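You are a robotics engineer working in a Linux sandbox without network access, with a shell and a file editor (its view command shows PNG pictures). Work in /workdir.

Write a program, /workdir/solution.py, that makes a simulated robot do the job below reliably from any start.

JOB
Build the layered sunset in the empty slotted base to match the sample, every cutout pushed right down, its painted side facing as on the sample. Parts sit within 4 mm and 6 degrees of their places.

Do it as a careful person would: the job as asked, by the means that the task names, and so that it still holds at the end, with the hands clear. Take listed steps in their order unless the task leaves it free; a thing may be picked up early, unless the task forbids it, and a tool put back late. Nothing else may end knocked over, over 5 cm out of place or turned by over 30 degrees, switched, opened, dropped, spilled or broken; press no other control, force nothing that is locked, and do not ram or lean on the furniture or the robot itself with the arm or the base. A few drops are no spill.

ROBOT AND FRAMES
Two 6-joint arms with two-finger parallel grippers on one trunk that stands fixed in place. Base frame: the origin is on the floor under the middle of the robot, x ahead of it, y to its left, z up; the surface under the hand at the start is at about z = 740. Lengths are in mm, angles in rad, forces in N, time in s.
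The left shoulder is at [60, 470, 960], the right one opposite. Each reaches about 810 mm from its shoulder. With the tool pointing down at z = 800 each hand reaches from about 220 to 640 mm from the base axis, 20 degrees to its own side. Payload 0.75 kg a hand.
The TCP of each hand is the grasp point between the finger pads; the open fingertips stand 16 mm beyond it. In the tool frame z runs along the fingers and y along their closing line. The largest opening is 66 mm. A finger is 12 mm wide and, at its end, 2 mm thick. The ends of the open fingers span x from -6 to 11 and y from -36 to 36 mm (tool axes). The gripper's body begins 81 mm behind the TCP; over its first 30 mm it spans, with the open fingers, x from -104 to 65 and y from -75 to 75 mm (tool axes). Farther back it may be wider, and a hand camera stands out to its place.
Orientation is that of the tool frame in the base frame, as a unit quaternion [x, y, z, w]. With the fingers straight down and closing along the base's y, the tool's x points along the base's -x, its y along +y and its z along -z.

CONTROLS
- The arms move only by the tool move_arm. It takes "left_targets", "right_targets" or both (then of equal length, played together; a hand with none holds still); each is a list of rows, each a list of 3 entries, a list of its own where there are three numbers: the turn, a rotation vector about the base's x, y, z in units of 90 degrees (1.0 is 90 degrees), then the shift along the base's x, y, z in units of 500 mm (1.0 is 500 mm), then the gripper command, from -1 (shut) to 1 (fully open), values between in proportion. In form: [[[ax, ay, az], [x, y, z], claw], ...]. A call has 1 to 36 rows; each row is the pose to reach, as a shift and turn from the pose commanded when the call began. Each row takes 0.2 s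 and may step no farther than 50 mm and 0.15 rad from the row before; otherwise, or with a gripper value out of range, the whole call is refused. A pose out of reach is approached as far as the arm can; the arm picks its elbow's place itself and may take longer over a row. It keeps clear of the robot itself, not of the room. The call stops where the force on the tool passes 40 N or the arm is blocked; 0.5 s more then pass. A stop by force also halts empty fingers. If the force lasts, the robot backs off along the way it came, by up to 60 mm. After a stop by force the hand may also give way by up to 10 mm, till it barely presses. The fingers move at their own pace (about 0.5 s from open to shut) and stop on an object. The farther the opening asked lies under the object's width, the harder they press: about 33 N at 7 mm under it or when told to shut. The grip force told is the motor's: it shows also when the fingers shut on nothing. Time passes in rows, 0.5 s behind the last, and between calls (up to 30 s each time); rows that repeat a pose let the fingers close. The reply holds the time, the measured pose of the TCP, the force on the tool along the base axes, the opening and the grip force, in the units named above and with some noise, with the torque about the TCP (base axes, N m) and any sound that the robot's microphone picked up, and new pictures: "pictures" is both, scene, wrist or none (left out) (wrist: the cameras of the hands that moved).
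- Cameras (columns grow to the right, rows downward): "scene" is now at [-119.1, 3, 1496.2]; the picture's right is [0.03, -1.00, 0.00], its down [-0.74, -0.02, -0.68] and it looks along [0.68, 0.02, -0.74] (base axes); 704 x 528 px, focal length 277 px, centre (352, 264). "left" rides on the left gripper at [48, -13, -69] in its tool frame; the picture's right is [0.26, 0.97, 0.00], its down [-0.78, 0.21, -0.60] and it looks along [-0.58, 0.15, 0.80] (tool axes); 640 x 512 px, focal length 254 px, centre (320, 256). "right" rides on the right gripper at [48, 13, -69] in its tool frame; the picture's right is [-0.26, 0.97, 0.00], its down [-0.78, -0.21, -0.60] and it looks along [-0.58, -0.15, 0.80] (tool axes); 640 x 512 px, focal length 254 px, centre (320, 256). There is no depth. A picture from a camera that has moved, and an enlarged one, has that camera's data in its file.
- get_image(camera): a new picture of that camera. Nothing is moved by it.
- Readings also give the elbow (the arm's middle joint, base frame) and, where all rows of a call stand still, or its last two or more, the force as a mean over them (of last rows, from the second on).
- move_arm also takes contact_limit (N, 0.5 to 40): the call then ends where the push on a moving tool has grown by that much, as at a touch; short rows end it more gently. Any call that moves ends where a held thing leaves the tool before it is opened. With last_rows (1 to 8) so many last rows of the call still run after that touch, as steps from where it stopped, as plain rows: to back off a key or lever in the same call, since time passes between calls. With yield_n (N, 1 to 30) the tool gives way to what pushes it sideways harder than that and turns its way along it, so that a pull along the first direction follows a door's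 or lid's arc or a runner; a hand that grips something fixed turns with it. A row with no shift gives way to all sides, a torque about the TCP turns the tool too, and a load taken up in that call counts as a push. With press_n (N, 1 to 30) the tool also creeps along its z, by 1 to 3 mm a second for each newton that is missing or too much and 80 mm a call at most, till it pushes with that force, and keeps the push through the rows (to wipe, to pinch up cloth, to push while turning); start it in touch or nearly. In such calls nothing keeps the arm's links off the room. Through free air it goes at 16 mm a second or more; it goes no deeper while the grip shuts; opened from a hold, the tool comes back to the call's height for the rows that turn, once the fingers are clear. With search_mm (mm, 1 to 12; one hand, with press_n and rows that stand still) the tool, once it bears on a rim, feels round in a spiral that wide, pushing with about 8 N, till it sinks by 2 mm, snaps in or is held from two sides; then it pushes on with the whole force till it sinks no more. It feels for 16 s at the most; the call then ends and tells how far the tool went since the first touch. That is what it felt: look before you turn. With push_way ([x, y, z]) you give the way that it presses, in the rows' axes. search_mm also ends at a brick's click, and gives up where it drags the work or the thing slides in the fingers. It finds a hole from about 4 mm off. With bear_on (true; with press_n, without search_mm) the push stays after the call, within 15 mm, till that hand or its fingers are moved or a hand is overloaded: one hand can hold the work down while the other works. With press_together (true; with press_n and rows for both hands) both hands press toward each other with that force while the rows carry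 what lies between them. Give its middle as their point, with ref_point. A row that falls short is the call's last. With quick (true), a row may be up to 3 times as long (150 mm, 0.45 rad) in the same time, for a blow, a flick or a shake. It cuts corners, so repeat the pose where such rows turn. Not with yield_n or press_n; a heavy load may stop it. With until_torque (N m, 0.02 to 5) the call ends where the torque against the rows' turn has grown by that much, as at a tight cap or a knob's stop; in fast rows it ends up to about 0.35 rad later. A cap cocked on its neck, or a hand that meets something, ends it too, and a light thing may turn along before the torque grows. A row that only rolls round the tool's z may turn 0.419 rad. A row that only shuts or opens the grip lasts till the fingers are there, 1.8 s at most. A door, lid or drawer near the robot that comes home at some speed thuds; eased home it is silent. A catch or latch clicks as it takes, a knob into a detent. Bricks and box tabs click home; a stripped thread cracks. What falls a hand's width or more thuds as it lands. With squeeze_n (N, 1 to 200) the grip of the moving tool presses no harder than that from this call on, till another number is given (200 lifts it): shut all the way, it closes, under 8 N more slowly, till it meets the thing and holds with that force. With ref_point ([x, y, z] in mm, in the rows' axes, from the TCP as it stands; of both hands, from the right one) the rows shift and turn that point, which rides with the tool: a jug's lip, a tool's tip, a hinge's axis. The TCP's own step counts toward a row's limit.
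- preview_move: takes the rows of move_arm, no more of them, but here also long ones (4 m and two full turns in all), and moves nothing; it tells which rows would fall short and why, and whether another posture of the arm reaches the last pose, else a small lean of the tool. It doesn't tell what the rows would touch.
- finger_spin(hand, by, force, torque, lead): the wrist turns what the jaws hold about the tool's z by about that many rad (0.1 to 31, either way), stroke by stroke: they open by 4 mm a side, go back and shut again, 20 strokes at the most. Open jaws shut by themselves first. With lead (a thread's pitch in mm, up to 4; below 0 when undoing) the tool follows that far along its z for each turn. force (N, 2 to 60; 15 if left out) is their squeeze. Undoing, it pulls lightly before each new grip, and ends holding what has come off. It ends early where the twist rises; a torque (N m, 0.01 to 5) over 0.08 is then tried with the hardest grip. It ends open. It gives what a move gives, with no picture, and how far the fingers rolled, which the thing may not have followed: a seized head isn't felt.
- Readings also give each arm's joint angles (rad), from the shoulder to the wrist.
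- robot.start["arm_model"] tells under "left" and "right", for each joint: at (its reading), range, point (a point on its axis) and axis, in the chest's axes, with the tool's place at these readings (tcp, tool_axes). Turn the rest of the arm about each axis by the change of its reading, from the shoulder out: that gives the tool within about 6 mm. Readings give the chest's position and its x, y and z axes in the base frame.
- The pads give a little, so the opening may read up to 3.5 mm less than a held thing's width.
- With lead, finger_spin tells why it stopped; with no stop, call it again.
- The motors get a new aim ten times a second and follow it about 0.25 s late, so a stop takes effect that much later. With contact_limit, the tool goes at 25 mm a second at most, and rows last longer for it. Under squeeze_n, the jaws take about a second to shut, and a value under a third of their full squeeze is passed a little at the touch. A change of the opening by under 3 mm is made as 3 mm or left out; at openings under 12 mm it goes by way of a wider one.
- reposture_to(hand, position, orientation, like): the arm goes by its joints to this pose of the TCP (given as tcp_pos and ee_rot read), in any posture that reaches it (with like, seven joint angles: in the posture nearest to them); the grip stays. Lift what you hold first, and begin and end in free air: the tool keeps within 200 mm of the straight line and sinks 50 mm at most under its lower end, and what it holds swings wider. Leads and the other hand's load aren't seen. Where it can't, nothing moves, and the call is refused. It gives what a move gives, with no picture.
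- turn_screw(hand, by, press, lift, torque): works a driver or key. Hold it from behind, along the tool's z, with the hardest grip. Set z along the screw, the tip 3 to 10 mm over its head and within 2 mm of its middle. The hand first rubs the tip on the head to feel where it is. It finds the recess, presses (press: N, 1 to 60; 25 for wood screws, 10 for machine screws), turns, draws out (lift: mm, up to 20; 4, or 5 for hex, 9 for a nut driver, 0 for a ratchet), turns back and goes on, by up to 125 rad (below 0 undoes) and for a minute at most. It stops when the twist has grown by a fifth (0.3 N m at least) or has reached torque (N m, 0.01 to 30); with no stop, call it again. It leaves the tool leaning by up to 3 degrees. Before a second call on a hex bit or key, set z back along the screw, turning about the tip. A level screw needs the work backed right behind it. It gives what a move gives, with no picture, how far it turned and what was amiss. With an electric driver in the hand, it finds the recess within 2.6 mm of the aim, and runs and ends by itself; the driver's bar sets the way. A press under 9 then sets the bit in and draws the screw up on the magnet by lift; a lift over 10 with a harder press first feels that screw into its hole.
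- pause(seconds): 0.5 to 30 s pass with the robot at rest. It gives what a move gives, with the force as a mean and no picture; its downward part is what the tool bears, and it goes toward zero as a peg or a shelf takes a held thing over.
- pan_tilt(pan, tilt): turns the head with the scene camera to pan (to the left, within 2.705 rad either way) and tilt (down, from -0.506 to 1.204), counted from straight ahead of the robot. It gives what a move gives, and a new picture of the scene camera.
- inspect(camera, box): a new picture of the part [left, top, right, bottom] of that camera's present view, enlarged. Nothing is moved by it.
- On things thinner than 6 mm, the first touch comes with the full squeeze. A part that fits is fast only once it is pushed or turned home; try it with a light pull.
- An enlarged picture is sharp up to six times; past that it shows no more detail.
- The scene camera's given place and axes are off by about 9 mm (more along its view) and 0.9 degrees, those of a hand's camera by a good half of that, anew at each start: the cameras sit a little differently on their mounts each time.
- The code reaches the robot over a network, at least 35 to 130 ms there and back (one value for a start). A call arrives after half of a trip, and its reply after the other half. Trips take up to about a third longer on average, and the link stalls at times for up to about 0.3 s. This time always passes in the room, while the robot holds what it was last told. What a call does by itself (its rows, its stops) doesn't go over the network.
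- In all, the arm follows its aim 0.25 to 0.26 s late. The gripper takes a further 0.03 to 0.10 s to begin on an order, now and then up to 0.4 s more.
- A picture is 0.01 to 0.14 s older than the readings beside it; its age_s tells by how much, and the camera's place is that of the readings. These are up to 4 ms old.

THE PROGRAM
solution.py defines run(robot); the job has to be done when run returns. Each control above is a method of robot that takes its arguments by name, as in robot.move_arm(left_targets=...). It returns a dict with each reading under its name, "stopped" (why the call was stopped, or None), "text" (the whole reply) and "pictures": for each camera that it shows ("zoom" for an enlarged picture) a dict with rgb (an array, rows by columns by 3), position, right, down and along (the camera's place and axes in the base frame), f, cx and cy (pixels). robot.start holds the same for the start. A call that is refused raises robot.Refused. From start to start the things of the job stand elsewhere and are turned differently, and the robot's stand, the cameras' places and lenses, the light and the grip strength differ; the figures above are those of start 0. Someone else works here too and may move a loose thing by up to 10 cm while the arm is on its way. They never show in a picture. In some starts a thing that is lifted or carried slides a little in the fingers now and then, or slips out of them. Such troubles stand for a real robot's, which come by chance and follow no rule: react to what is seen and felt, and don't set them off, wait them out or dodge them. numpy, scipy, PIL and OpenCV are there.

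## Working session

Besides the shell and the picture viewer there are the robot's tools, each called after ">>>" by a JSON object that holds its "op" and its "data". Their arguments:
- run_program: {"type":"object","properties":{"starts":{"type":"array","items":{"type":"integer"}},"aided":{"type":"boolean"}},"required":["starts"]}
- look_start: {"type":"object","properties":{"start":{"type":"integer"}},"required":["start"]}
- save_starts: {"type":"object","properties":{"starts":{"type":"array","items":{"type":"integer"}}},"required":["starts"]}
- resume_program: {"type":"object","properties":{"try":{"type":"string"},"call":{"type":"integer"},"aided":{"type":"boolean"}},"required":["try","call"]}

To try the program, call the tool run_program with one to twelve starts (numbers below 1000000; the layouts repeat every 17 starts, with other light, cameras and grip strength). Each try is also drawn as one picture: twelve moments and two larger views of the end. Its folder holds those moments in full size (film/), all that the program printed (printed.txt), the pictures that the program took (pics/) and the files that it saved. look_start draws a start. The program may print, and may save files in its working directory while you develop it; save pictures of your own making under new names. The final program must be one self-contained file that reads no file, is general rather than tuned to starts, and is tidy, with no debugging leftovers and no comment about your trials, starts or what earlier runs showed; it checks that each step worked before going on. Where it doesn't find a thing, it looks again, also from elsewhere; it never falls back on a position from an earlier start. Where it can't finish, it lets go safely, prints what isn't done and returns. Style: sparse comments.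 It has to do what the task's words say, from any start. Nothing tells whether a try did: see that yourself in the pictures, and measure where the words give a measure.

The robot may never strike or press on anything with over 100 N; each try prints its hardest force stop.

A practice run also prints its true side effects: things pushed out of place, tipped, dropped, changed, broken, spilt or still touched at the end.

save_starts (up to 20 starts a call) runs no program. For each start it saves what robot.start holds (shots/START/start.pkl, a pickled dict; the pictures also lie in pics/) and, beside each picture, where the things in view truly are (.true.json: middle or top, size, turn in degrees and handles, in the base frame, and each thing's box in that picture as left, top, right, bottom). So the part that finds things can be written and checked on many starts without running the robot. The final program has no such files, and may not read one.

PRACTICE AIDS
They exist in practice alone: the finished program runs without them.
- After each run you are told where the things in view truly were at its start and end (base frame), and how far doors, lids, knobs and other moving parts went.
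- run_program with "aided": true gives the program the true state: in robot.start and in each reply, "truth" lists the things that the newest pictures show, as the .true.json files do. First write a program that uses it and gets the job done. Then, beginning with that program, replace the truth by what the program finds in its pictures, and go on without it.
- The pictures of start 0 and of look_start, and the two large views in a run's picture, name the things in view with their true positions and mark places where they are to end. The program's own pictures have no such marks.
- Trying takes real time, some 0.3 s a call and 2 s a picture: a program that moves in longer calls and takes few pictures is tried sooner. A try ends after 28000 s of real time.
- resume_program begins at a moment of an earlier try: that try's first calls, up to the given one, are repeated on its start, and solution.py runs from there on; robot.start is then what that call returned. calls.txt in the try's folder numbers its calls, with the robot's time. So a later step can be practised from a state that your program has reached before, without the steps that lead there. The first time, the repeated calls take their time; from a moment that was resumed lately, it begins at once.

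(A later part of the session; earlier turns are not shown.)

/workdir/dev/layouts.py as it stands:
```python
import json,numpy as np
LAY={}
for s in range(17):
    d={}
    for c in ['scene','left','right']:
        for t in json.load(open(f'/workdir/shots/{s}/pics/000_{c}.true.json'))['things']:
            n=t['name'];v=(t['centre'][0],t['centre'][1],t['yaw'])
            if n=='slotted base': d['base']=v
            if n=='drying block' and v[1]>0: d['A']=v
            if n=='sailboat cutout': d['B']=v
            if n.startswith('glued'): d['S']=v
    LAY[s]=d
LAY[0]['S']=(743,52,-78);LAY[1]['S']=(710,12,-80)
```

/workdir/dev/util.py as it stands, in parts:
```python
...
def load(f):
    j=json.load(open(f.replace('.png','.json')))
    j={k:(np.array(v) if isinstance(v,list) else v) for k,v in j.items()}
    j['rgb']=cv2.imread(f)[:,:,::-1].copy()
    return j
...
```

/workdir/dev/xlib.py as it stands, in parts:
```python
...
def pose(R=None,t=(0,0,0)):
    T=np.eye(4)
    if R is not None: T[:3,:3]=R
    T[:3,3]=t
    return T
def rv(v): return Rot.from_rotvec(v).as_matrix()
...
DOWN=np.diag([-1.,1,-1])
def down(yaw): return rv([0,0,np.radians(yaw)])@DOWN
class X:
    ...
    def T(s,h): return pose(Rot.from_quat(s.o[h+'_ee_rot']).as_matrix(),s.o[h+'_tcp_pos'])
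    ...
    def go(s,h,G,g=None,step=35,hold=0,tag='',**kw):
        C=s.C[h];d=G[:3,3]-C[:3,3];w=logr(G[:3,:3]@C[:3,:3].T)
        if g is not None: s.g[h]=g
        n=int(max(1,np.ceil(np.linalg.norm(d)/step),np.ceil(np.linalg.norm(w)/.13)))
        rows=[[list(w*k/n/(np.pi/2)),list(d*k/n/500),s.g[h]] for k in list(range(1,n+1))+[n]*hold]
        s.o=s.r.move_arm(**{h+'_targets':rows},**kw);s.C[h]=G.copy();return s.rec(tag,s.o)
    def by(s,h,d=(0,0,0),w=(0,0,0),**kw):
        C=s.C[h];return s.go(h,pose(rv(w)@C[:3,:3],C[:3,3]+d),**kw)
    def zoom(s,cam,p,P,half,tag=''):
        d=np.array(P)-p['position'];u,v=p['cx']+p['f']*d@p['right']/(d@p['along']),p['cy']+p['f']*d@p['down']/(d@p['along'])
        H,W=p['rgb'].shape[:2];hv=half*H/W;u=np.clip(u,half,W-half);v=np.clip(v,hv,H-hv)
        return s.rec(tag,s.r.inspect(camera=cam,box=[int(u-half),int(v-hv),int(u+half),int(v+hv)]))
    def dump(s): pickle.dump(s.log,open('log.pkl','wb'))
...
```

View /workdir/start0/pics/000_scene.png

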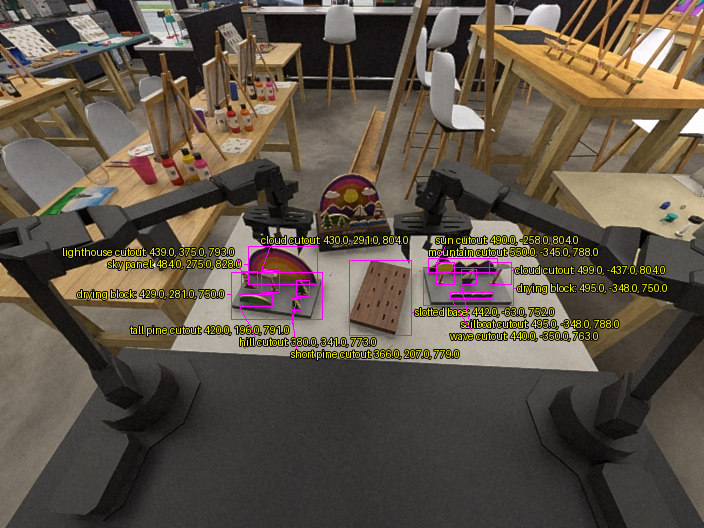

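```bash
cd /workdir/dev; python3 -c "
from layouts import LAY
for k,v in LAY.items(): print(k,v)
"; ls ../pics; ls ../runs/004_start0/pics ../runs/006_start1/pics; cat ../shots/0/pics/000_scene.true.json | head -c 2500; python3 -c "
import pickle
s=pickle.load(open('../shots/0/start.pkl','rb'))
print(s['arm_model']); print(s.keys())"
```

```text
0 {'base': (442.0, -63.0, -15.0), 'B': (495.0, -348.0, -87.0), 'A': (429.0, 281.0, -96.0), 'S': (743, 52, -78)}
1 {'base': (420.0, 88.0, -95.0), 'B': (473.0, -227.0, -108.0), 'A': (465.0, 401.0, -94.0), 'S': (710, 12, -80)}
2 {'base': (476.0, 75.0, -32.0), 'B': (535.0, -290.0, -75.0), 'A': (456.0, 393.0, -114.0)}
3 {'base': (376.0, -63.0, -167.0), 'B': (401.0, -332.0, -94.0), 'A': (381.0, 217.0, -113.0), 'S': (706.0, -57.0, -84.0)}
4 {'base': (336.0, 46.0, -179.0), 'B': (369.0, -227.0, -73.0), 'A': (427.0, 290.0, -107.0), 'S': (639.0, -31.0, -92.0)}
5 {'base': (516.0, 55.0, -174.0), 'B': (391.0, -286.0, -56.0), 'A': (438.0, 351.0, -108.0)}
6 {'base': (455.0, 82.0, -5.0), 'B': (404.0, -188.0, -94.0), 'A': (532.0, 325.0, -95.0)}
7 {'base': (398.0, 38.0, -126.0), 'B': (350.0, -283.0, -64.0), 'A': (327.0, 394.0, -78.0), 'S': (687.0, 39.0, -83.0)}
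8 {'base': (529.0, -12.0, 92.0), 'B': (414.0, -353.0, -73.0), 'A': (506.0, 299.0, -87.0), 'S': (713.0, 64.0, -92.0)}
9 {'base': (448.0, -5.0, 36.0), 'B': (404.0, -301.0, -74.0), 'A': (311.0, 315.0, -97.0)}
10 {'base': (427.0, -1.0, -37.0), 'B': (385.0, -328.0, -110.0), 'A': (286.0, 325.0, -95.0)}
11 {'base': (369.0, 66.0, 90.0), 'B': (485.0, -230.0, -109.0), 'A': (366.0, 411.0, -84.0), 'S': (593.0, 166.0, -70.0)}
12 {'base': (345.0, 44.0, -170.0), 'B': (424.0, -283.0, -106.0), 'A': (310.0, 332.0, -73.0), 'S': (631.0, 139.0, -102.0)}
13 {'base': (430.0, 125.0, 176.0), 'B': (393.0, -128.0, -66.0), 'A': (391.0, 423.0, -64.0), 'S': (736.0, 80.0, -81.0)}
14 {'base': (497.0, 16.0, 175.0), 'B': (616.0, -327.0, -94.0), 'A': (423.0, 309.0, -94.0)}
15 {'base': (442.0, 127.0, -57.0), 'B': (292.0, -220.0, -80.0), 'A': (431.0, 447.0, -92.0), 'S': (699.0, 54.0, -84.0)}
16 {'base': (352.0, -26.0, -154.0), 'B': (333.0, -327.0, -66.0), 'A': (405.0, 293.0, -90.0)}
basetop.png
samples.png
t.png
t2.png
t3.png
../runs/004_start0/pics:
000_left.json
000_left.png
000_right.json
000_right.png
000_scene.json
000_scene.png
002_scene.json
002_scene.png
003_zoom.json
003_zoom.png
004_zoom.json
004_zoom.png

../runs/006_start1/pics:
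000_left.json
000_left.png
000_right.json
000_right.png
000_scene.json
000_scene.png
004_scene.json
004_scene.png
005_zoom.json
005_zoom.png
007_zoom.json
007_zoom.png
009_zoom.json
009_zoom.png
012_left.json
012_left.png
013_left.json
013_left.png
015_left.json
015_left.png
016_left.json
016_left.png
017_left.json
017_left.png
018_left.json
018_left.png
019_left.json
019_left.png
020_left.json
020_left.png
022_left.json
022_left.png
023_left.json
023_left.png
024_left.json
024_left.png
025_left.json
025_left.png
026_left.json
026_left.png
027_left.json
027_left.png
029_left.json
029_left.png
030_left.json
030_left.png
031_left.json
031_left.png
032_left.json
032_left.png
033_left.json
033_left.png
034_left.json
034_left.png
036_left.json
036_left.png
037_left.json
037_left.png
038_left.json
038_left.png
039_left.json
039_left.png
040_left.json
040_left.png
041_left.json
041_left.png
043_left.json
043_left.png
044_left.json
044_left.png
045_left.json
045_left.png
046_left.json
046_left.png
047_left.json
047_left.png
048_left.json
048_left.png
050_left.json
050_left.png
051_left.json
051_left.png
052_left.json
052_left.png
053_left.json
053_left.png
054_left.json
054_left.png
055_left.json
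055_left.png
057_left.json
057_left.png
058_left.json
058_left.png
059_left.json
059_left.png
060_left.json
060_left.png
061_left.json
061_left.png
062_left.json
062_left.png
064_left.json
064_left.png
065_left.json
065_left.png
066_left.json
066_left.png
067_left.json
067_left.png
068_left.json
068_left.png
069_left.json
069_left.png
071_left.json
071_left.png
072_left.json
072_left.png
073_left.json
073_left.png
074_left.json
074_left.png
075_left.json
075_left.png
076_left.json
076_left.png
078_left.json
078_left.png
079_left.json
079_left.png
080_left.json
080_left.png
081_left.json
081_left.png
082_left.json
082_left.png
083_left.json
083_left.png
085_left.json
085_left.png
086_left.json
086_left.png
087_left.json
087_left.png
088_left.json
088_left.png
089_left.json
089_left.png
090_left.json
090_left.png
092_left.json
092_left.png
093_left.json
093_left.png
094_left.json
094_left.png
095_left.json
095_left.png
096_left.json
096_left.png
097_left.json
097_left.png
099_left.json
099_left.png
100_left.json
100_left.png
101_left.json
101_left.png
102_left.json
102_left.png
103_left.json
103_left.png
104_left.json
104_left.png
106_left.json
106_left.png
107_left.json
107_left.png
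108_left.json
108_left.png
109_left.json
109_left.png
110_left.json
110_left.png
111_left.json
111_left.png
113_left.json
113_left.png
114_left.json
114_left.png
115_left.json
115_left.png
116_left.json
116_left.png
117_left.json
117_left.png
118_left.json
118_left.png
120_left.json
120_left.png
121_left.json
121_left.png
122_left.json
122_left.png
123_left.json
123_left.png
124_left.json
124_left.png
125_left.json
125_left.png
127_left.json
127_left.png
128_left.json
128_left.png
129_left.json
129_left.png
130_left.json
130_left.png
131_left.json
131_left.png
132_left.json
132_left.png
134_left.json
134_left.png
135_left.json
135_left.png
136_left.json
136_left.png
137_left.json
137_left.png
138_left.json
138_left.png
{"time_s": 0.0, "things": [{"name": "slotted base", "centre": [442.0, -63.0, 752.0], "size": [260.0, 146.0, 24.0], "yaw": -15.0, "tilt": 0, "foot_top_z": [740.0, 764.0], "box": [349, 260, 411, 335]}, {"name": "sky panel", "centre": [484.0, 275.0, 828.0], "size": [240.0, 6.0, 164.0], "yaw": -96.0, "tilt": 0, "foot_top_z": [746.0, 910.0], "box": [248, 246, 317, 284]}, {"name": "lighthouse cutout", "centre": [439.0, 375.0, 793.0], "size": [44.0, 6.0, 95.0], "yaw": -96.0, "tilt": 0, "foot_top_z": [746.0, 841.0], "box": [241, 271, 257, 289]}, {"name": "cloud cutout", "centre": [430.0, 291.0, 804.0], "size": [52.0, 6.0, 116.0], "yaw": -96.0, "tilt": 0, "foot_top_z": [746.0, 862.0], "box": [261, 270, 279, 292]}, {"name": "tall pine cutout", "centre": [420.0, 196.0, 791.0], "size": [44.0, 6.0, 90.0], "yaw": -96.0, "tilt": 0, "foot_top_z": [746.0, 836.0], "box": [296, 280, 309, 296]}, {"name": "hill cutout", "centre": [380.0, 341.0, 773.0], "size": [108.0, 6.0, 54.0], "yaw": -96.0, "tilt": 0, "foot_top_z": [746.0, 800.0], "box": [239, 294, 272, 306]}, {"name": "short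 pine cutout", "centre": [366.0, 207.0, 779.0], "size": [34.0, 6.0, 66.0], "yaw": -96.0, "tilt": 0, "foot_top_z": [746.0, 812.0], "box": [291, 298, 301, 310]}, {"name": "mountain cutout", "centre": [550.0, -345.0, 788.0], "size": [236.0, 6.0, 84.0], "yaw": -87.0, "tilt": 0, "foot_top_z": [746.0, 830.0], "box": [428, 258, 497, 272]}, {"name": "sun cutout", "centre": [490.0, -258.0, 804.0], "size": [54.0, 6.0, 117.0], "yaw": -87.0, "tilt": 0, "foot_top_z": [746.0, 863.0], "box": [436, 262, 454, 284]}, {"name": "sailboat cutout", "centre": [495.0, -348.0, 788.0], "size": [50.0, 6.0, 84.0], "yaw": -87.0, "tilt": 0, "foot_top_z": [746.0, 830.0], "box": [461, 269, 476, 284]}, {"name": "cloud cutout", "centre": [499.0, -437.0, 804.0], "size": [52.0, 6.0, 116.0], "yaw": -87.0, "tilt": 0, "foot_top_z": [746.0, 862.0], "box": [489, 262, 511, 284]}, {"name": "wave cutout", "centre": [440.0, -350.0, 763.0], "size": [136.0, 6.0, 35.0], "yaw": -87.0, "tilt": 0, "foot_top_z": [746.0, 781.0], "box": [450, 292, 493, 298]}, {"name": "drying block", "centre": [429.0, 281.0, 750.0], "size": [260.0, 150.0, 20.0], "yaw": -96.0, "tilt": 0, "foot_top_z": [740.0, 760.0], "box": [231, 272, 322, 319]}, {"name": "drying block", "centre": [495.0, -348.0, 750.0], "size": [260.0, 150.0, 20.0], "yaw": -87.0, "tilt": 0, "foot_top_z": [740.0, 760.0], "box": [423, 267, 513, 305]}]}{'left': {'at': [0.72361, 0.19391, 0.0, 1.44391, 0.0014, 1.52734, 0.71838], 'range': [[-3.05433, 3.05433], [-1.81514, 1.22173], [0.0, 0.0], [0.03491, 3.10669], [-3.05433, 3.05433], [-1.8326, 2.19911], [-3.05433, 3.05433]], 'point': [[60.0, 470.0, -48.0], [60.0, 470.0, 0.0], [60.0, 470.0, 0.0], [147.1, 393.0, 282.9], [296.6, 260.9, 269.5], [371.4, 194.8, 262.8], [369.5, 196.4, 158.1]], 'axis': [[0.0, 0.0, -1.0], [0.6621, 0.7494,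 0.0], [0.0, 0.0, 0.0], [0.6621, 0.7494, 0.0], [-0.7477, 0.6607, 0.0669], [0.6621, 0.7494, -0.0014], [0.0185, -0.0145, 0.9997]], 'slides': [False, False, False, False, False, False, False], 'tcp': [367.8, 197.7, 63.2], 'tool_axes': [[-0.9998, 0.0042, 0.0177], [0.0045, 0.9999, 0.0144], [-0.0177, 0.0145, -0.9997]]}, 'right': {'at': [0.89884, 0.25429, 0.0, 1.26746, 0.00105, 1.64218, 0.89535], 'range': [[-3.05433, 3.05433], [-1.81514, 1.22173], [0.0, 0.0], [0.03491, 3.10669], [-3.05433, 3.05433], [-1.8326, 2.19911], [-3.05433, 3.05433]], 'point': [[60.0, -470.0, -48.1], [60.0, -470.0, 0.0], [60.0, -470.0, 0.0], [142.9, -365.8, 275.4], [267.2, -209.5, 285.2], [329.4, -131.4, 290.1], [327.9, -133.1, 185.4]], 'axis': [[0.0, 0.0, 1.0], [-0.7826, 0.6226, 0.0], [0.0, 0.0, 0.0], [-0.7826, 0.6226, 0.0], [0.6218, 0.7816, 0.0491], [-0.7826, 0.6225, 0.001], [-0.0147, -0.0168, -0.9998]], 'slides': [False, False, False, False, False, False, False], 'tcp': [326.5, -134.7, 90.4], 'tool_axes': [[-0.9999, -0.0027, 0.0139], [-0.0029, 0.9999, -0.0168], [-0.0139, -0.0168, -0.9998]]}}
dict_keys(['stopped', 'text', 'clock', 'left_tcp_pos', 'left_ee_rot', 'left_force', 'left_ft_torque', 'left_gripper_width', 'left_grip_force', 'left_joint angles', 'left_elbow', 'right_tcp_pos', 'right_ee_rot', 'right_force', 'right_ft_torque', 'right_gripper_width', 'right_grip_force', 'right_joint angles', 'right_elbow', 'chest position', 'chest axes', 'head pan, tilt', 'pictures', 'arm_model'])
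```

```bash
cd /workdir/dev; cat e2.py; cat e3.py; cat e1.py
```

```text
def run(robot):
    x=X(robot);k=Kin(robot.start,'left')
    x.go('right',pose(down(0),[250,-470,1100]))
    x.go('left',pose(down(0),[420,150,1000]))
    x.go('left',pose(down(0),[420,100,880]))
    q=k.ik(x.C['left'],np.array(x.o['left_joint angles'])[k.j])
    out=[]
    for j in range(6):
        st=.003 if j<3 else .005
        for s in [1]*8+[-1]*16+[1]*12+[-1]*4:
            q[j]+=s*st
            o=x.go('left',k.fk(q))
            out.append((j,q.copy(),np.array(o['left_joint angles'])[k.j],x.T('left'),o['left_force'],o['left_ft_torque'],o['clock']))
    pickle.dump((out,k.__dict__),open('j.pkl','wb'))
def run(robot):
    x=X(robot)
    x.go('right',pose(down(0),[250,-400,1050]))
    x.go('left',pose(down(0),[450,200,1000]),g=-1)
    x.go('left',pose(down(0),[515,130,900]))
    x.go('left',pose(down(0),[515,130,772]))
    for i in range(8):
        o=x.by('left',(-20,0,0),step=5);print(o['left_tcp_pos'],o['left_force'],o['stopped'])
    x.by('left',(0,0,200))
    x.go('left',pose(down(0),[250,400,1050]))
    p=robot.pan_tilt(pan=0,tilt=1.0)['pictures']['scene']
    x.zoom('scene',p,[350,0,740],200)
def run(robot):
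    x=X(robot)
    x.go('right',pose(down(0),[250,-470,1100]))
    x.go('left',pose(down(0),[250,0,1150]))
    p=robot.pan_tilt(pan=0,tilt=0.55)['pictures']['scene']
    x.zoom('scene',p,[250,0,1200],90,'g0')
    x.by('left',g=-.6,hold=2)
    x.zoom('scene',p,[250,0,1180],60,'g1')
    x.go('left',pose(down(90),[250,0,1150]))
    x.zoom('scene',p,[250,0,1200],90,'g2')
    x.go('left',pose(down(0),[400,88,1000]))
    x.go('left',pose(down(0),[400,88,850]),pictures='wrist',tag='s')
    for ax in range(3):
        for st in [.5]*6+[-.5]*10+[2,2,-2,-2,1,1]:
            d=np.zeros(3);d[ax]=st
            x.by('left',d,pictures='wrist',tag='t%d'%ax)
    for ax in range(3):
        for st in [.5]*4+[-.5]*8+[1,1]:
            d=np.zeros(3);d[ax]=np.radians(st)
            x.by('left',w=d,pictures='wrist',tag='r%d'%ax)
    x.dump()
```

View /workdir/runs/006_start1/pics/012_left.png

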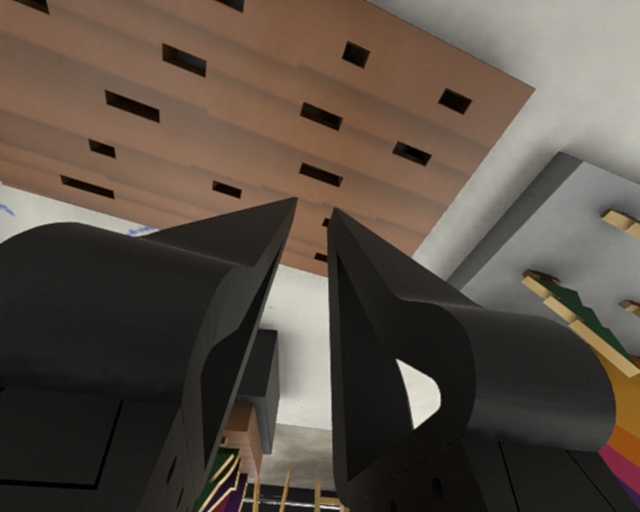

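View /workdir/runs/004_start3/pics/002_scene.png

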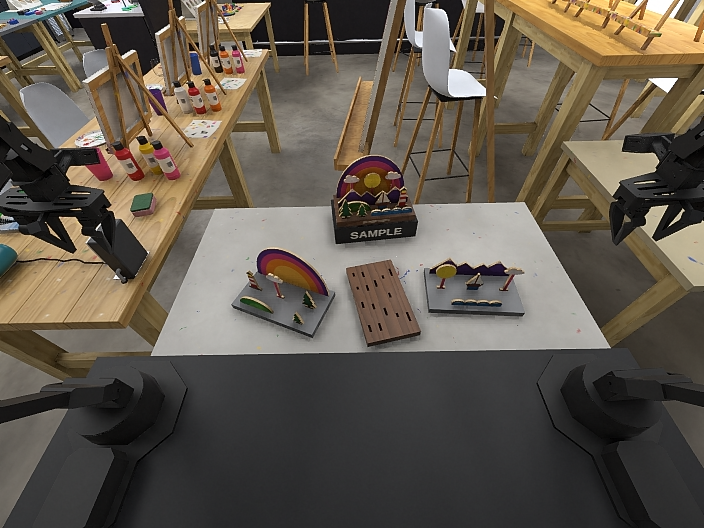

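View /workdir/pics/samples.png

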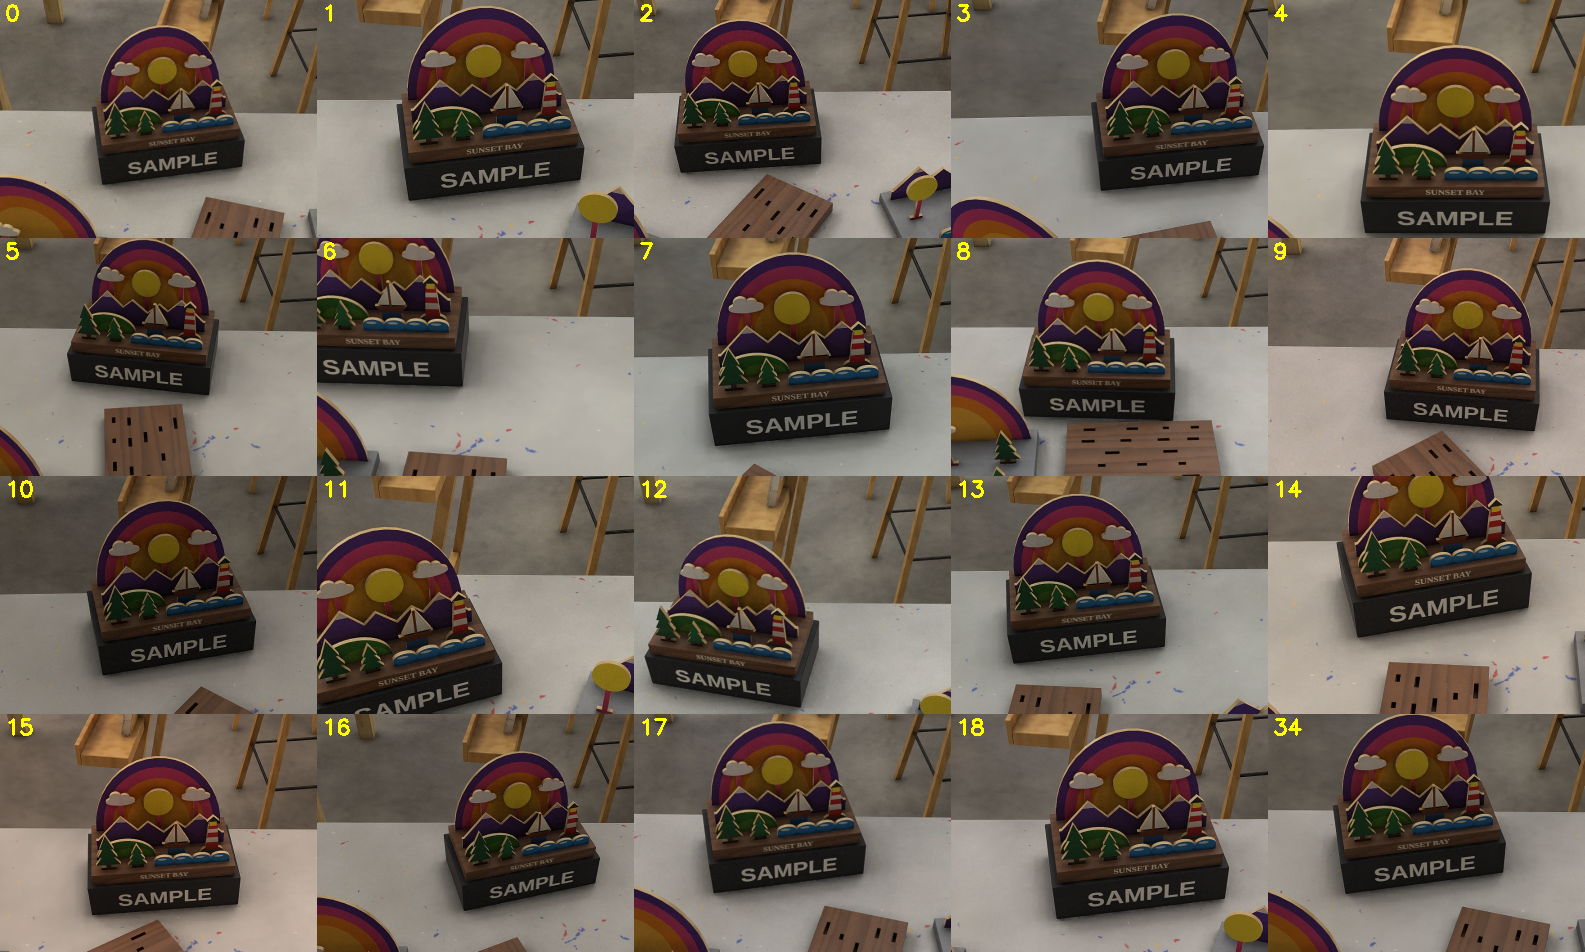

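```bash
cd /workdir/dev; cat > e4.py <<'EOF'
def run(robot):
    x=X(robot)
    x.go('right',pose(down(0),[300,-300,1050]))
    x.go('right',pose(rv([np.pi/2,0,0])@DOWN,[400,-60,1000]))
    def shots(P,half=110):
        p=robot.get_image(camera='right')['pictures']['right']
        x.zoom('right',p,P,half)
    # fingers
    for yaw in (0,90):
        x.go('left',pose(down(yaw),[350,90,970]),g=-.6,hold=2)
        shots([350,90,1010],130)
    A=pose(rv([0,0,np.radians(-94)]),[465,401,760])
    for name,px,py,gz in [('tall',85,0,58),('hill',-55,-55,32),('sky',0,55,135)]:
        P=A[:3,:3]@[px,py,gz]+A[:3,3]
        x.go('left',pose(down(86),[P[0],P[1],1000]),g=-.2)
        x.go('left',pose(down(86),P+[0,0,40]),pictures='wrist')
        x.go('left',pose(down(86),P))
        o=x.by('left',g=-1,hold=3,pictures='wrist');print(name,o['left_tcp_pos'],P,o['left_gripper_width'],o['left_grip_force'])
        o=x.by('left',(0,0,40),step=10,pictures='wrist');print(o['left_tcp_pos'],o['left_force'],o['stopped'])
        x.go('left',pose(down(86),[P[0],P[1],1100]))
        x.go('left',pose(down(0),[350,70,1000+gz]),pictures='wrist')
        shots([350,70,1000],160 if name!='tall' else 60)
        x.go('left',pose(down(90),[350,70,1000+gz]))
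        if name=='tall': shots([350,70,1000],60)
        x.go('left',pose(down(90),[290,100,1000+gz]))
        x.go('left',pose(down(90),[290,100,760+gz]))
        x.by('left',g=1,hold=2)
        x.by('left',(0,0,200))
    x.dump()
EOF
cat xlib.py e4.py > ../solution.py
```

```text
(no output)
```

>>> {"op": "run_program", "data": {"starts": [1], "aided": true}}

```text
start 1: the program ran to its end; ended at 82 s after 52 calls; force stops 0; side effects: none; picture: runs/009_start1/film.png
truly, at the start (base frame, mm): slotted base middle [420.0, 88.0, 752.0], turned -95.0 degrees; sky panel middle [520.0, 398.0, 828.0], turned -94.0 degrees; lighthouse cutout middle [471.0, 496.0, 793.0], turned -94.0 degrees; cloud cutout middle [465.0, 411.0, 804.0], turned -94.0 degrees; tall pine cutout middle [459.0, 317.0, 791.0], turned -94.0 degrees; hill cutout middle [414.0, 460.0, 773.0], turned -94.0 degrees; short pine cutout middle [405.0, 325.0, 779.0], turned -94.0 degrees; mountain cutout middle [526.0, -243.0, 788.0], turned -108.0 degrees; sun cutout middle [501.0, -141.0, 804.0], turned -108.0 degrees; sailboat cutout middle [473.0, -227.0, 788.0], turned -108.0 degrees; cloud cutout middle [446.0, -312.0, 804.0], turned -108.0 degrees; wave cutout middle [421.0, -210.0, 763.0], turned -108.0 degrees; drying block middle [465.0, 401.0, 750.0], turned -94.0 degrees; drying block middle [473.0, -227.0, 750.0], turned -108.0 degrees
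truly, at the end (base frame, mm): slotted base middle [420.0, 88.0, 752.0], turned -96.0 degrees; sky panel middle [361.0, 60.0, 767.0], turned -145.0 degrees; lighthouse cutout middle [466.0, 497.0, 793.0], turned -95.0 degrees; cloud cutout middle [460.0, 413.0, 804.0], turned -94.0 degrees; tall pine cutout middle [277.0, 169.0, 743.0], turned 163.0 degrees; hill cutout middle [257.0, 141.0, 749.0], turned -81.0 degrees; short pine cutout middle [399.0, 327.0, 779.0], turned -94.0 degrees; mountain cutout middle [526.0, -243.0, 788.0], turned -108.0 degrees; sun cutout middle [501.0, -141.0, 804.0], turned -108.0 degrees; sailboat cutout middle [473.0, -227.0, 788.0], turned -108.0 degrees; cloud cutout middle [446.0, -312.0, 804.0], turned -108.0 degrees; wave cutout middle [421.0, -210.0, 763.0], turned -108.0 degrees; drying block middle [473.0, -227.0, 750.0], turned -108.0 degrees; glued sunset sample middle [710.0, 12.0, 862.0], turned -80.0 degrees
tall [459.7, 314.4, 820.7] [459.07069973 316.20705573 818.        ] 5.5 20.9
[451.5, 317.8, 847.8] [-0.5, 0.6, -3.0] None
hill [411.5, 458.0, 795.4] [413.97058329 459.70262882 792.        ] 4.9 21.0
[406.3, 459.0, 826.1] [-0.5, 0.0, -4.1] None
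sky [516.9, 397.9, 897.7] [519.86602276 397.16339394 895.        ] 5.5 21.2
[513.7, 398.2, 920.2] [0.4, 0.4, -3.2] None
```

```bash
cd /workdir; ls runs/009_start1/pics | grep png | tr '\n' ' '; cat > dev/mont.py <<'EOF'
import sys,cv2,numpy as np
out=sys.argv[1];cols=int(sys.argv[2]);sc=float(sys.argv[3]);fs=sys.argv[4:]
ims=[]
for f in fs:
    im=cv2.imread(f);im=cv2.resize(im,(int(640*sc),int(512*sc)),interpolation=cv2.INTER_AREA)
    cv2.putText(im,f.split('/')[-1][:-4],(4,14),0,.5,(0,255,255),1);ims.append(im)
while len(ims)%cols: ims.append(ims[0]*0)
cv2.imwrite('/workdir/pics/'+out,np.vstack([np.hstack(ims[i:i+cols]) for i in range(0,len(ims),cols)]))
EOF
python3 dev/mont.py t.png 3 0.9 runs/009_start1/pics/*zoom.png
```

```text
000_left.png 000_right.png 000_scene.png 005_right.png 006_zoom.png 009_right.png 010_zoom.png 012_left.png 015_left.png 016_left.png 019_left.png 020_right.png 021_zoom.png 024_right.png 025_zoom.png 032_left.png 035_left.png 036_left.png 039_left.png 040_right.png 041_zoom.png 050_left.png 052_left.png 054_left.png 056_left.png 058_right.png 059_zoom.png 
```

View /workdir/pics/t.png

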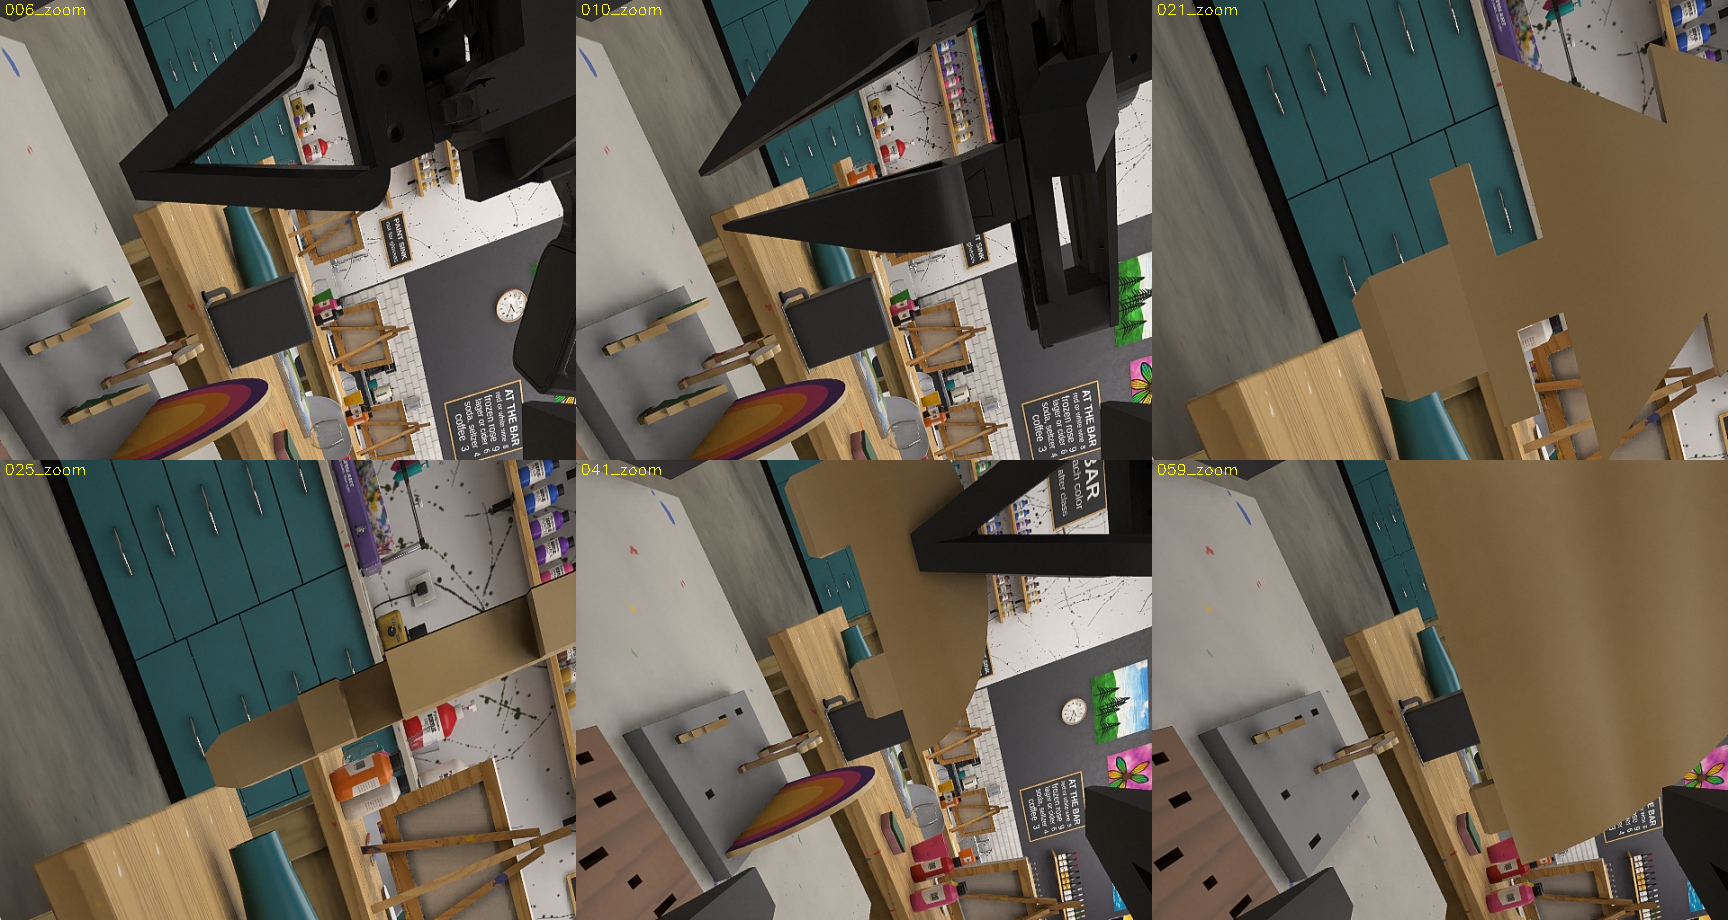

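```bash
cd /workdir; python3 - <<'EOF'
import cv2,numpy as np
a=cv2.imread('runs/009_start1/pics/021_zoom.png')[160:480,190:440]
b=cv2.imread('runs/009_start1/pics/025_zoom.png')[190:420,210:460]
a=cv2.resize(a,None,fx=3,fy=3,interpolation=cv2.INTER_CUBIC);b=cv2.resize(b,None,fx=3,fy=3,interpolation=cv2.INTER_CUBIC)
b=np.pad(b,((0,a.shape[0]-b.shape[0]),(0,0),(0,0)))
cv2.imwrite('pics/t.png',np.hstack([a,b]))
EOF
cd runs/009_start1/pics; python3 /workdir/dev/mont.py t2.png 4 0.7 0{12,15,16,19,32,35,36,39,50,52,54,56}_left.png
```

```text
(no output)
```

View /workdir/pics/t.png

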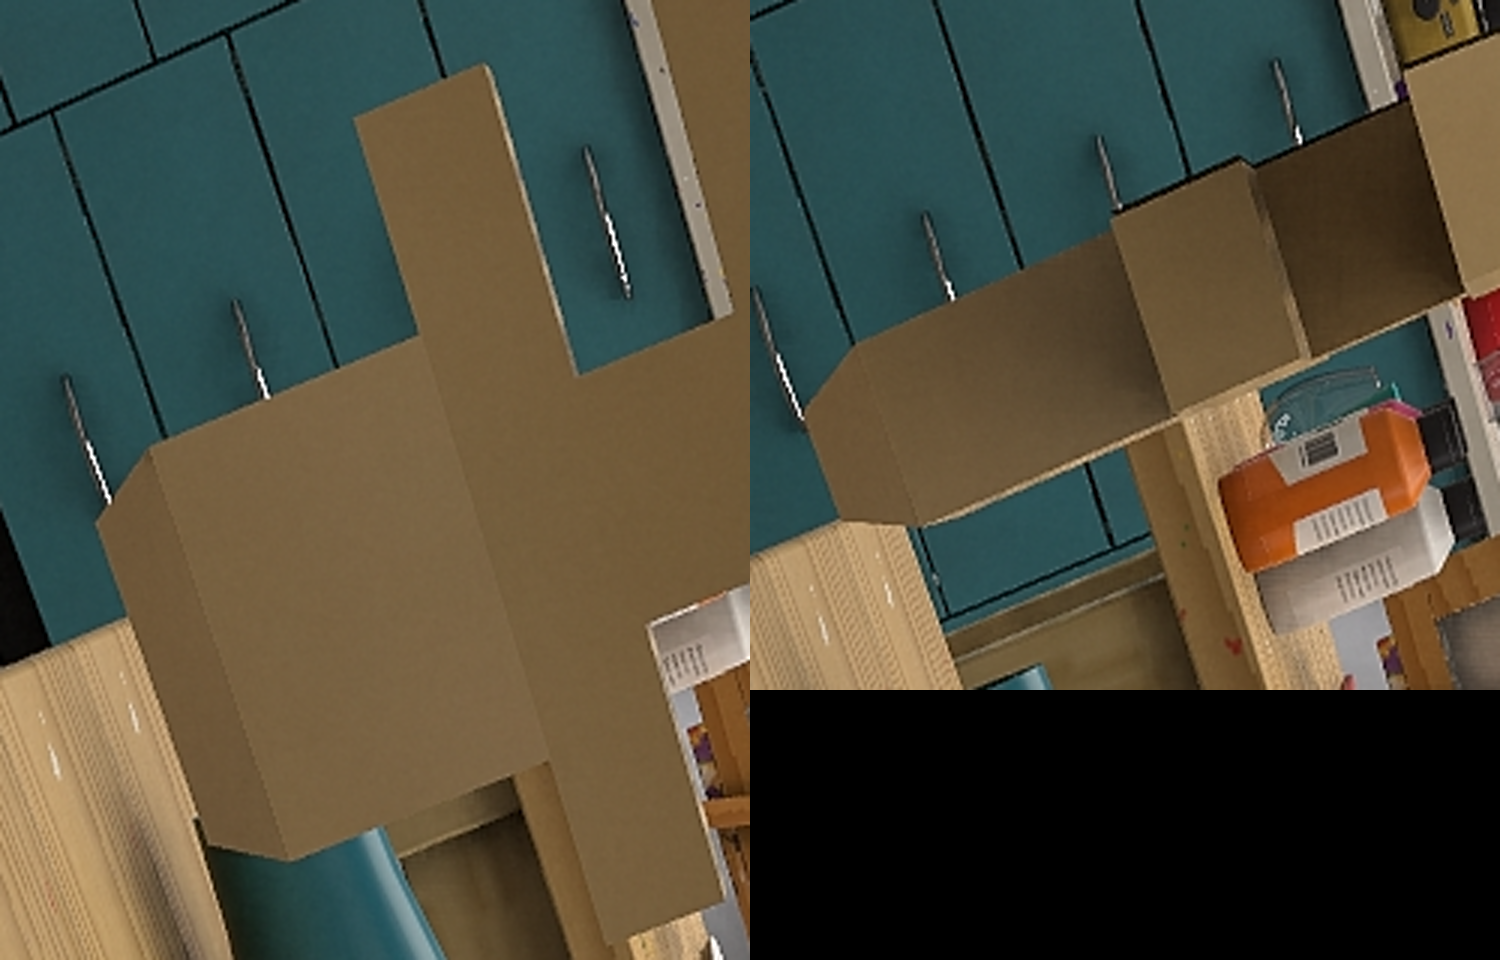

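View /workdir/pics/t2.png

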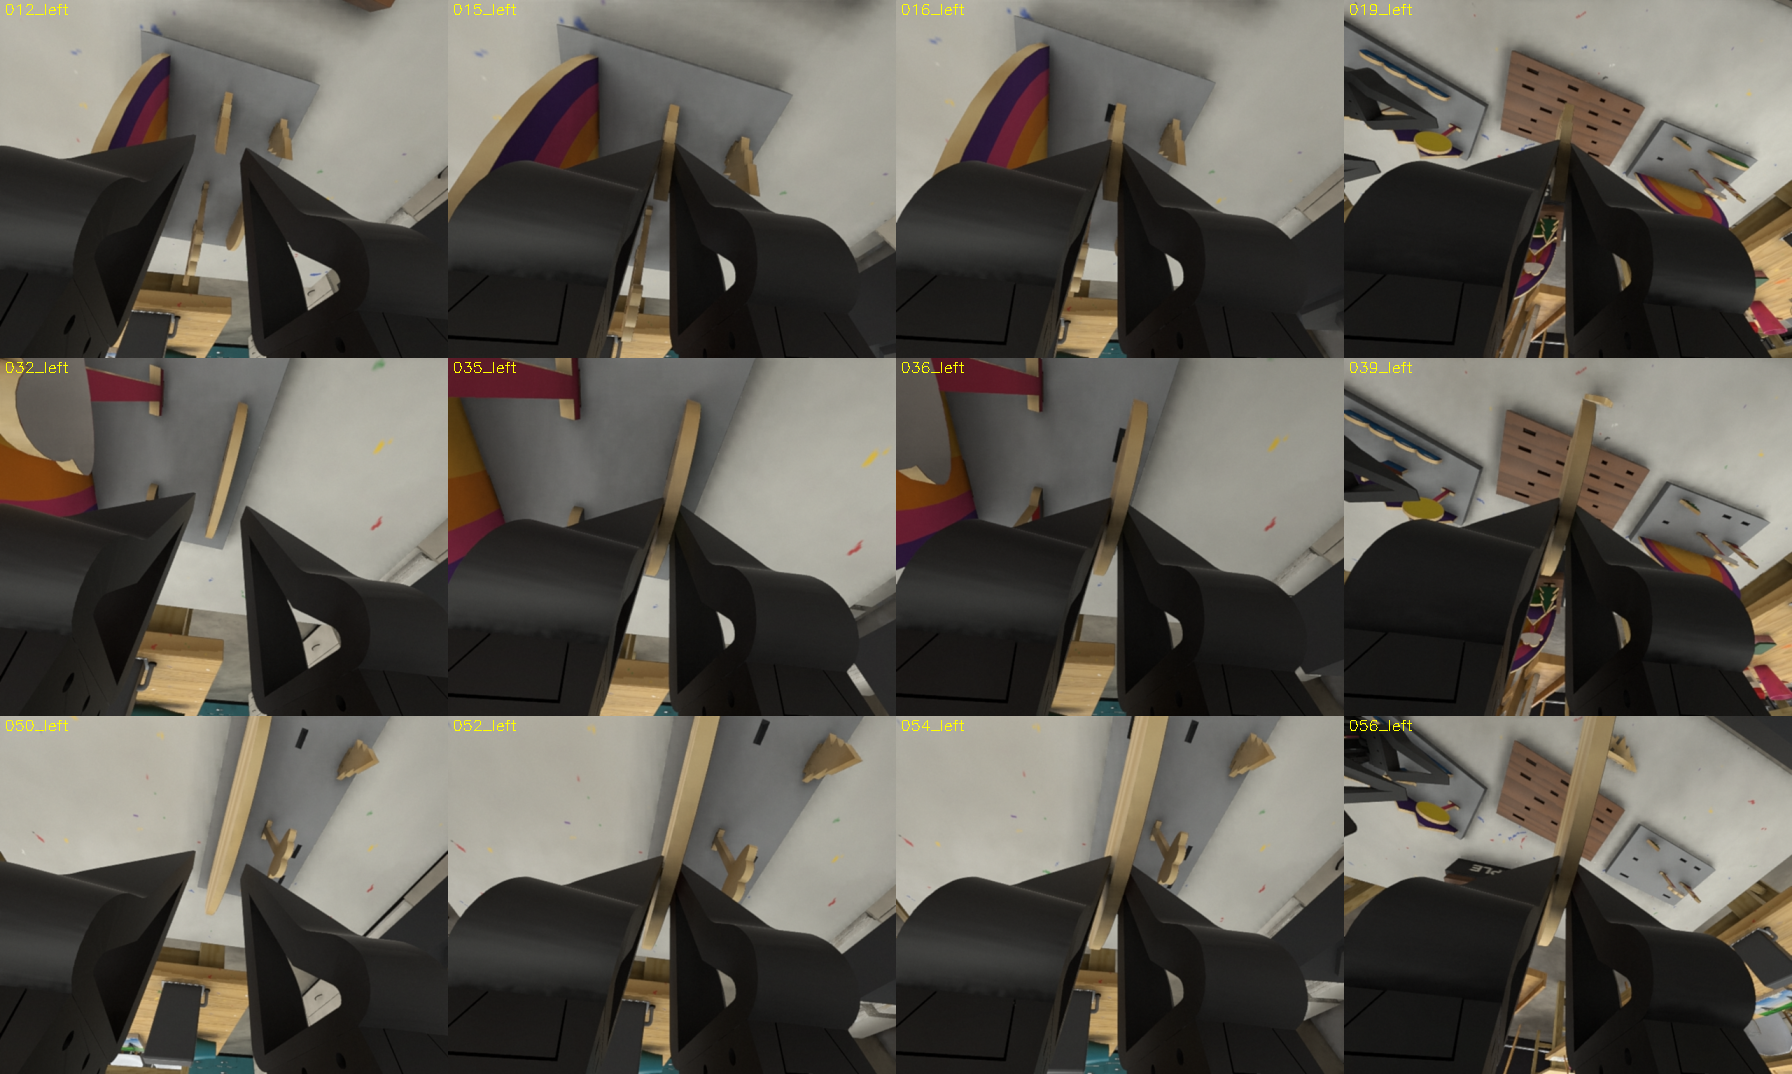

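```bash
cd /workdir/dev; cat > e5.py <<'EOF'
def run(robot):
    x=X(robot)
    x.go('right',pose(down(0),[250,-470,1100]))
    x.go('left',pose(down(180),[330,100,900]) if 0 else pose(down(-90),[330,100,950]))
    x.go('left',pose(down(-90),[240,100,900]),pictures='wrist')
    x.go('left',pose(down(-90),[180,100,900]),pictures='wrist')
    x.go('left',pose(down(-150),[300,100,860]),pictures='wrist')
    x.go('left',pose(down(0),[300,100,950]),g=-1)
    b=[t for t in robot.start['truth'] if t['name']=='slotted base'][0]
    B=pose(rv([0,0,np.radians(b['yaw'])]),b['centre'][:2]+[764])
    P=min([B[:3,:3]@[sx*115,sy*95,0]+B[:3,3] for sx in(-1,1) for sy in(-1,1)],key=lambda p:np.hypot(p[0]-60,p[1]-470))
    x.go('left',pose(down(0),P+[0,0,150]));x.go('left',pose(down(0),P+[0,0,8]))
    c=B[:3,3];loc=B[:3,:3].T@(P-c);sg=-np.sign(loc[0]*loc[1])
    for a in range(10,80,10):
        Q=rv([0,0,sg*np.radians(a)])@(P-c)+c
        o=x.go('left',pose(down(0),Q+[0,0,8]),step=5);print(o['left_tcp_pos'],o['left_force'],o['stopped'])
    x.by('left',(0,0,200))
    x.go('left',pose(down(0),[250,470,1100]))
    robot.pan_tilt(pan=0,tilt=.85)
    x.dump()
EOF
cat xlib.py e5.py > ../solution.py
```

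```text
(no output)
```

>>> {"op": "run_program", "data": {"starts": [10], "aided": true}}

```text
start 10: the program ran to its end; ended at 37 s after 18 calls; force stops 0; side effects: none; picture: runs/010_start10/film.png
truly, at the start (base frame, mm): slotted base middle [427.0, -1.0, 752.0], turned -37.0 degrees; sky panel middle [341.0, 320.0, 828.0], turned -95.0 degrees; lighthouse cutout middle [294.0, 419.0, 793.0], turned -95.0 degrees; cloud cutout middle [287.0, 335.0, 804.0], turned -95.0 degrees; tall pine cutout middle [279.0, 240.0, 791.0], turned -95.0 degrees; hill cutout middle [236.0, 384.0, 773.0], turned -95.0 degrees; short pine cutout middle [225.0, 250.0, 779.0], turned -95.0 degrees; mountain cutout middle [437.0, -347.0, 788.0], turned -110.0 degrees; sun cutout middle [416.0, -244.0, 804.0], turned -110.0 degrees; sailboat cutout middle [385.0, -328.0, 788.0], turned -110.0 degrees; cloud cutout middle [355.0, -413.0, 804.0], turned -110.0 degrees; wave cutout middle [334.0, -310.0, 763.0], turned -110.0 degrees; drying block middle [286.0, 325.0, 750.0], turned -95.0 degrees; drying block middle [385.0, -328.0, 750.0], turned -110.0 degrees
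truly, at the end (base frame, mm): slotted base middle [427.0, -1.0, 752.0], turned -37.0 degrees; sky panel middle [341.0, 320.0, 828.0], turned -95.0 degrees; lighthouse cutout middle [294.0, 419.0, 793.0], turned -95.0 degrees; cloud cutout middle [287.0, 335.0, 804.0], turned -95.0 degrees; tall pine cutout middle [279.0, 240.0, 791.0], turned -95.0 degrees; hill cutout middle [236.0, 384.0, 773.0], turned -95.0 degrees; short pine cutout middle [225.0, 250.0, 779.0], turned -95.0 degrees; mountain cutout middle [437.0, -347.0, 788.0], turned -110.0 degrees; sun cutout middle [416.0, -244.0, 804.0], turned -110.0 degrees; sailboat cutout middle [385.0, -328.0, 788.0], turned -110.0 degrees; cloud cutout middle [355.0, -413.0, 804.0], turned -110.0 degrees; wave cutout middle [334.0, -310.0, 763.0], turned -110.0 degrees; drying block middle [286.0, 325.0, 750.0], turned -95.0 degrees; drying block middle [385.0, -328.0, 750.0], turned -110.0 degrees
[364.9, 142.2, 765.7] [3.3, -3.7, -1.7] None
[342.4, 130.3, 765.1] [3.7, -4.2, -3.3] None
[322.1, 114.7, 765.8] [1.2, -0.6, -2.3] None
[304.3, 95.8, 770.3] [-3.4, 4.1, 0.3] None
[293.2, 73.7, 772.0] [-2.0, 4.3, 1.8] None
[282.1, 49.8, 771.7] [-1.4, 5.6, 1.2] None
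[277.9, 28.0, 771.1] [-3.7, 8.5, 2.2] None
```

```bash
cd /workdir/runs/010_start10/pics; ls | grep png | tr '\n' ' '; python3 /workdir/dev/mont.py t2.png 2 1 $(ls *_left.png | tail -3) $(ls *scene.png | tail -1)
```

```text
000_left.png 000_right.png 000_scene.png 004_left.png 005_left.png 006_left.png 023_scene.png 
```

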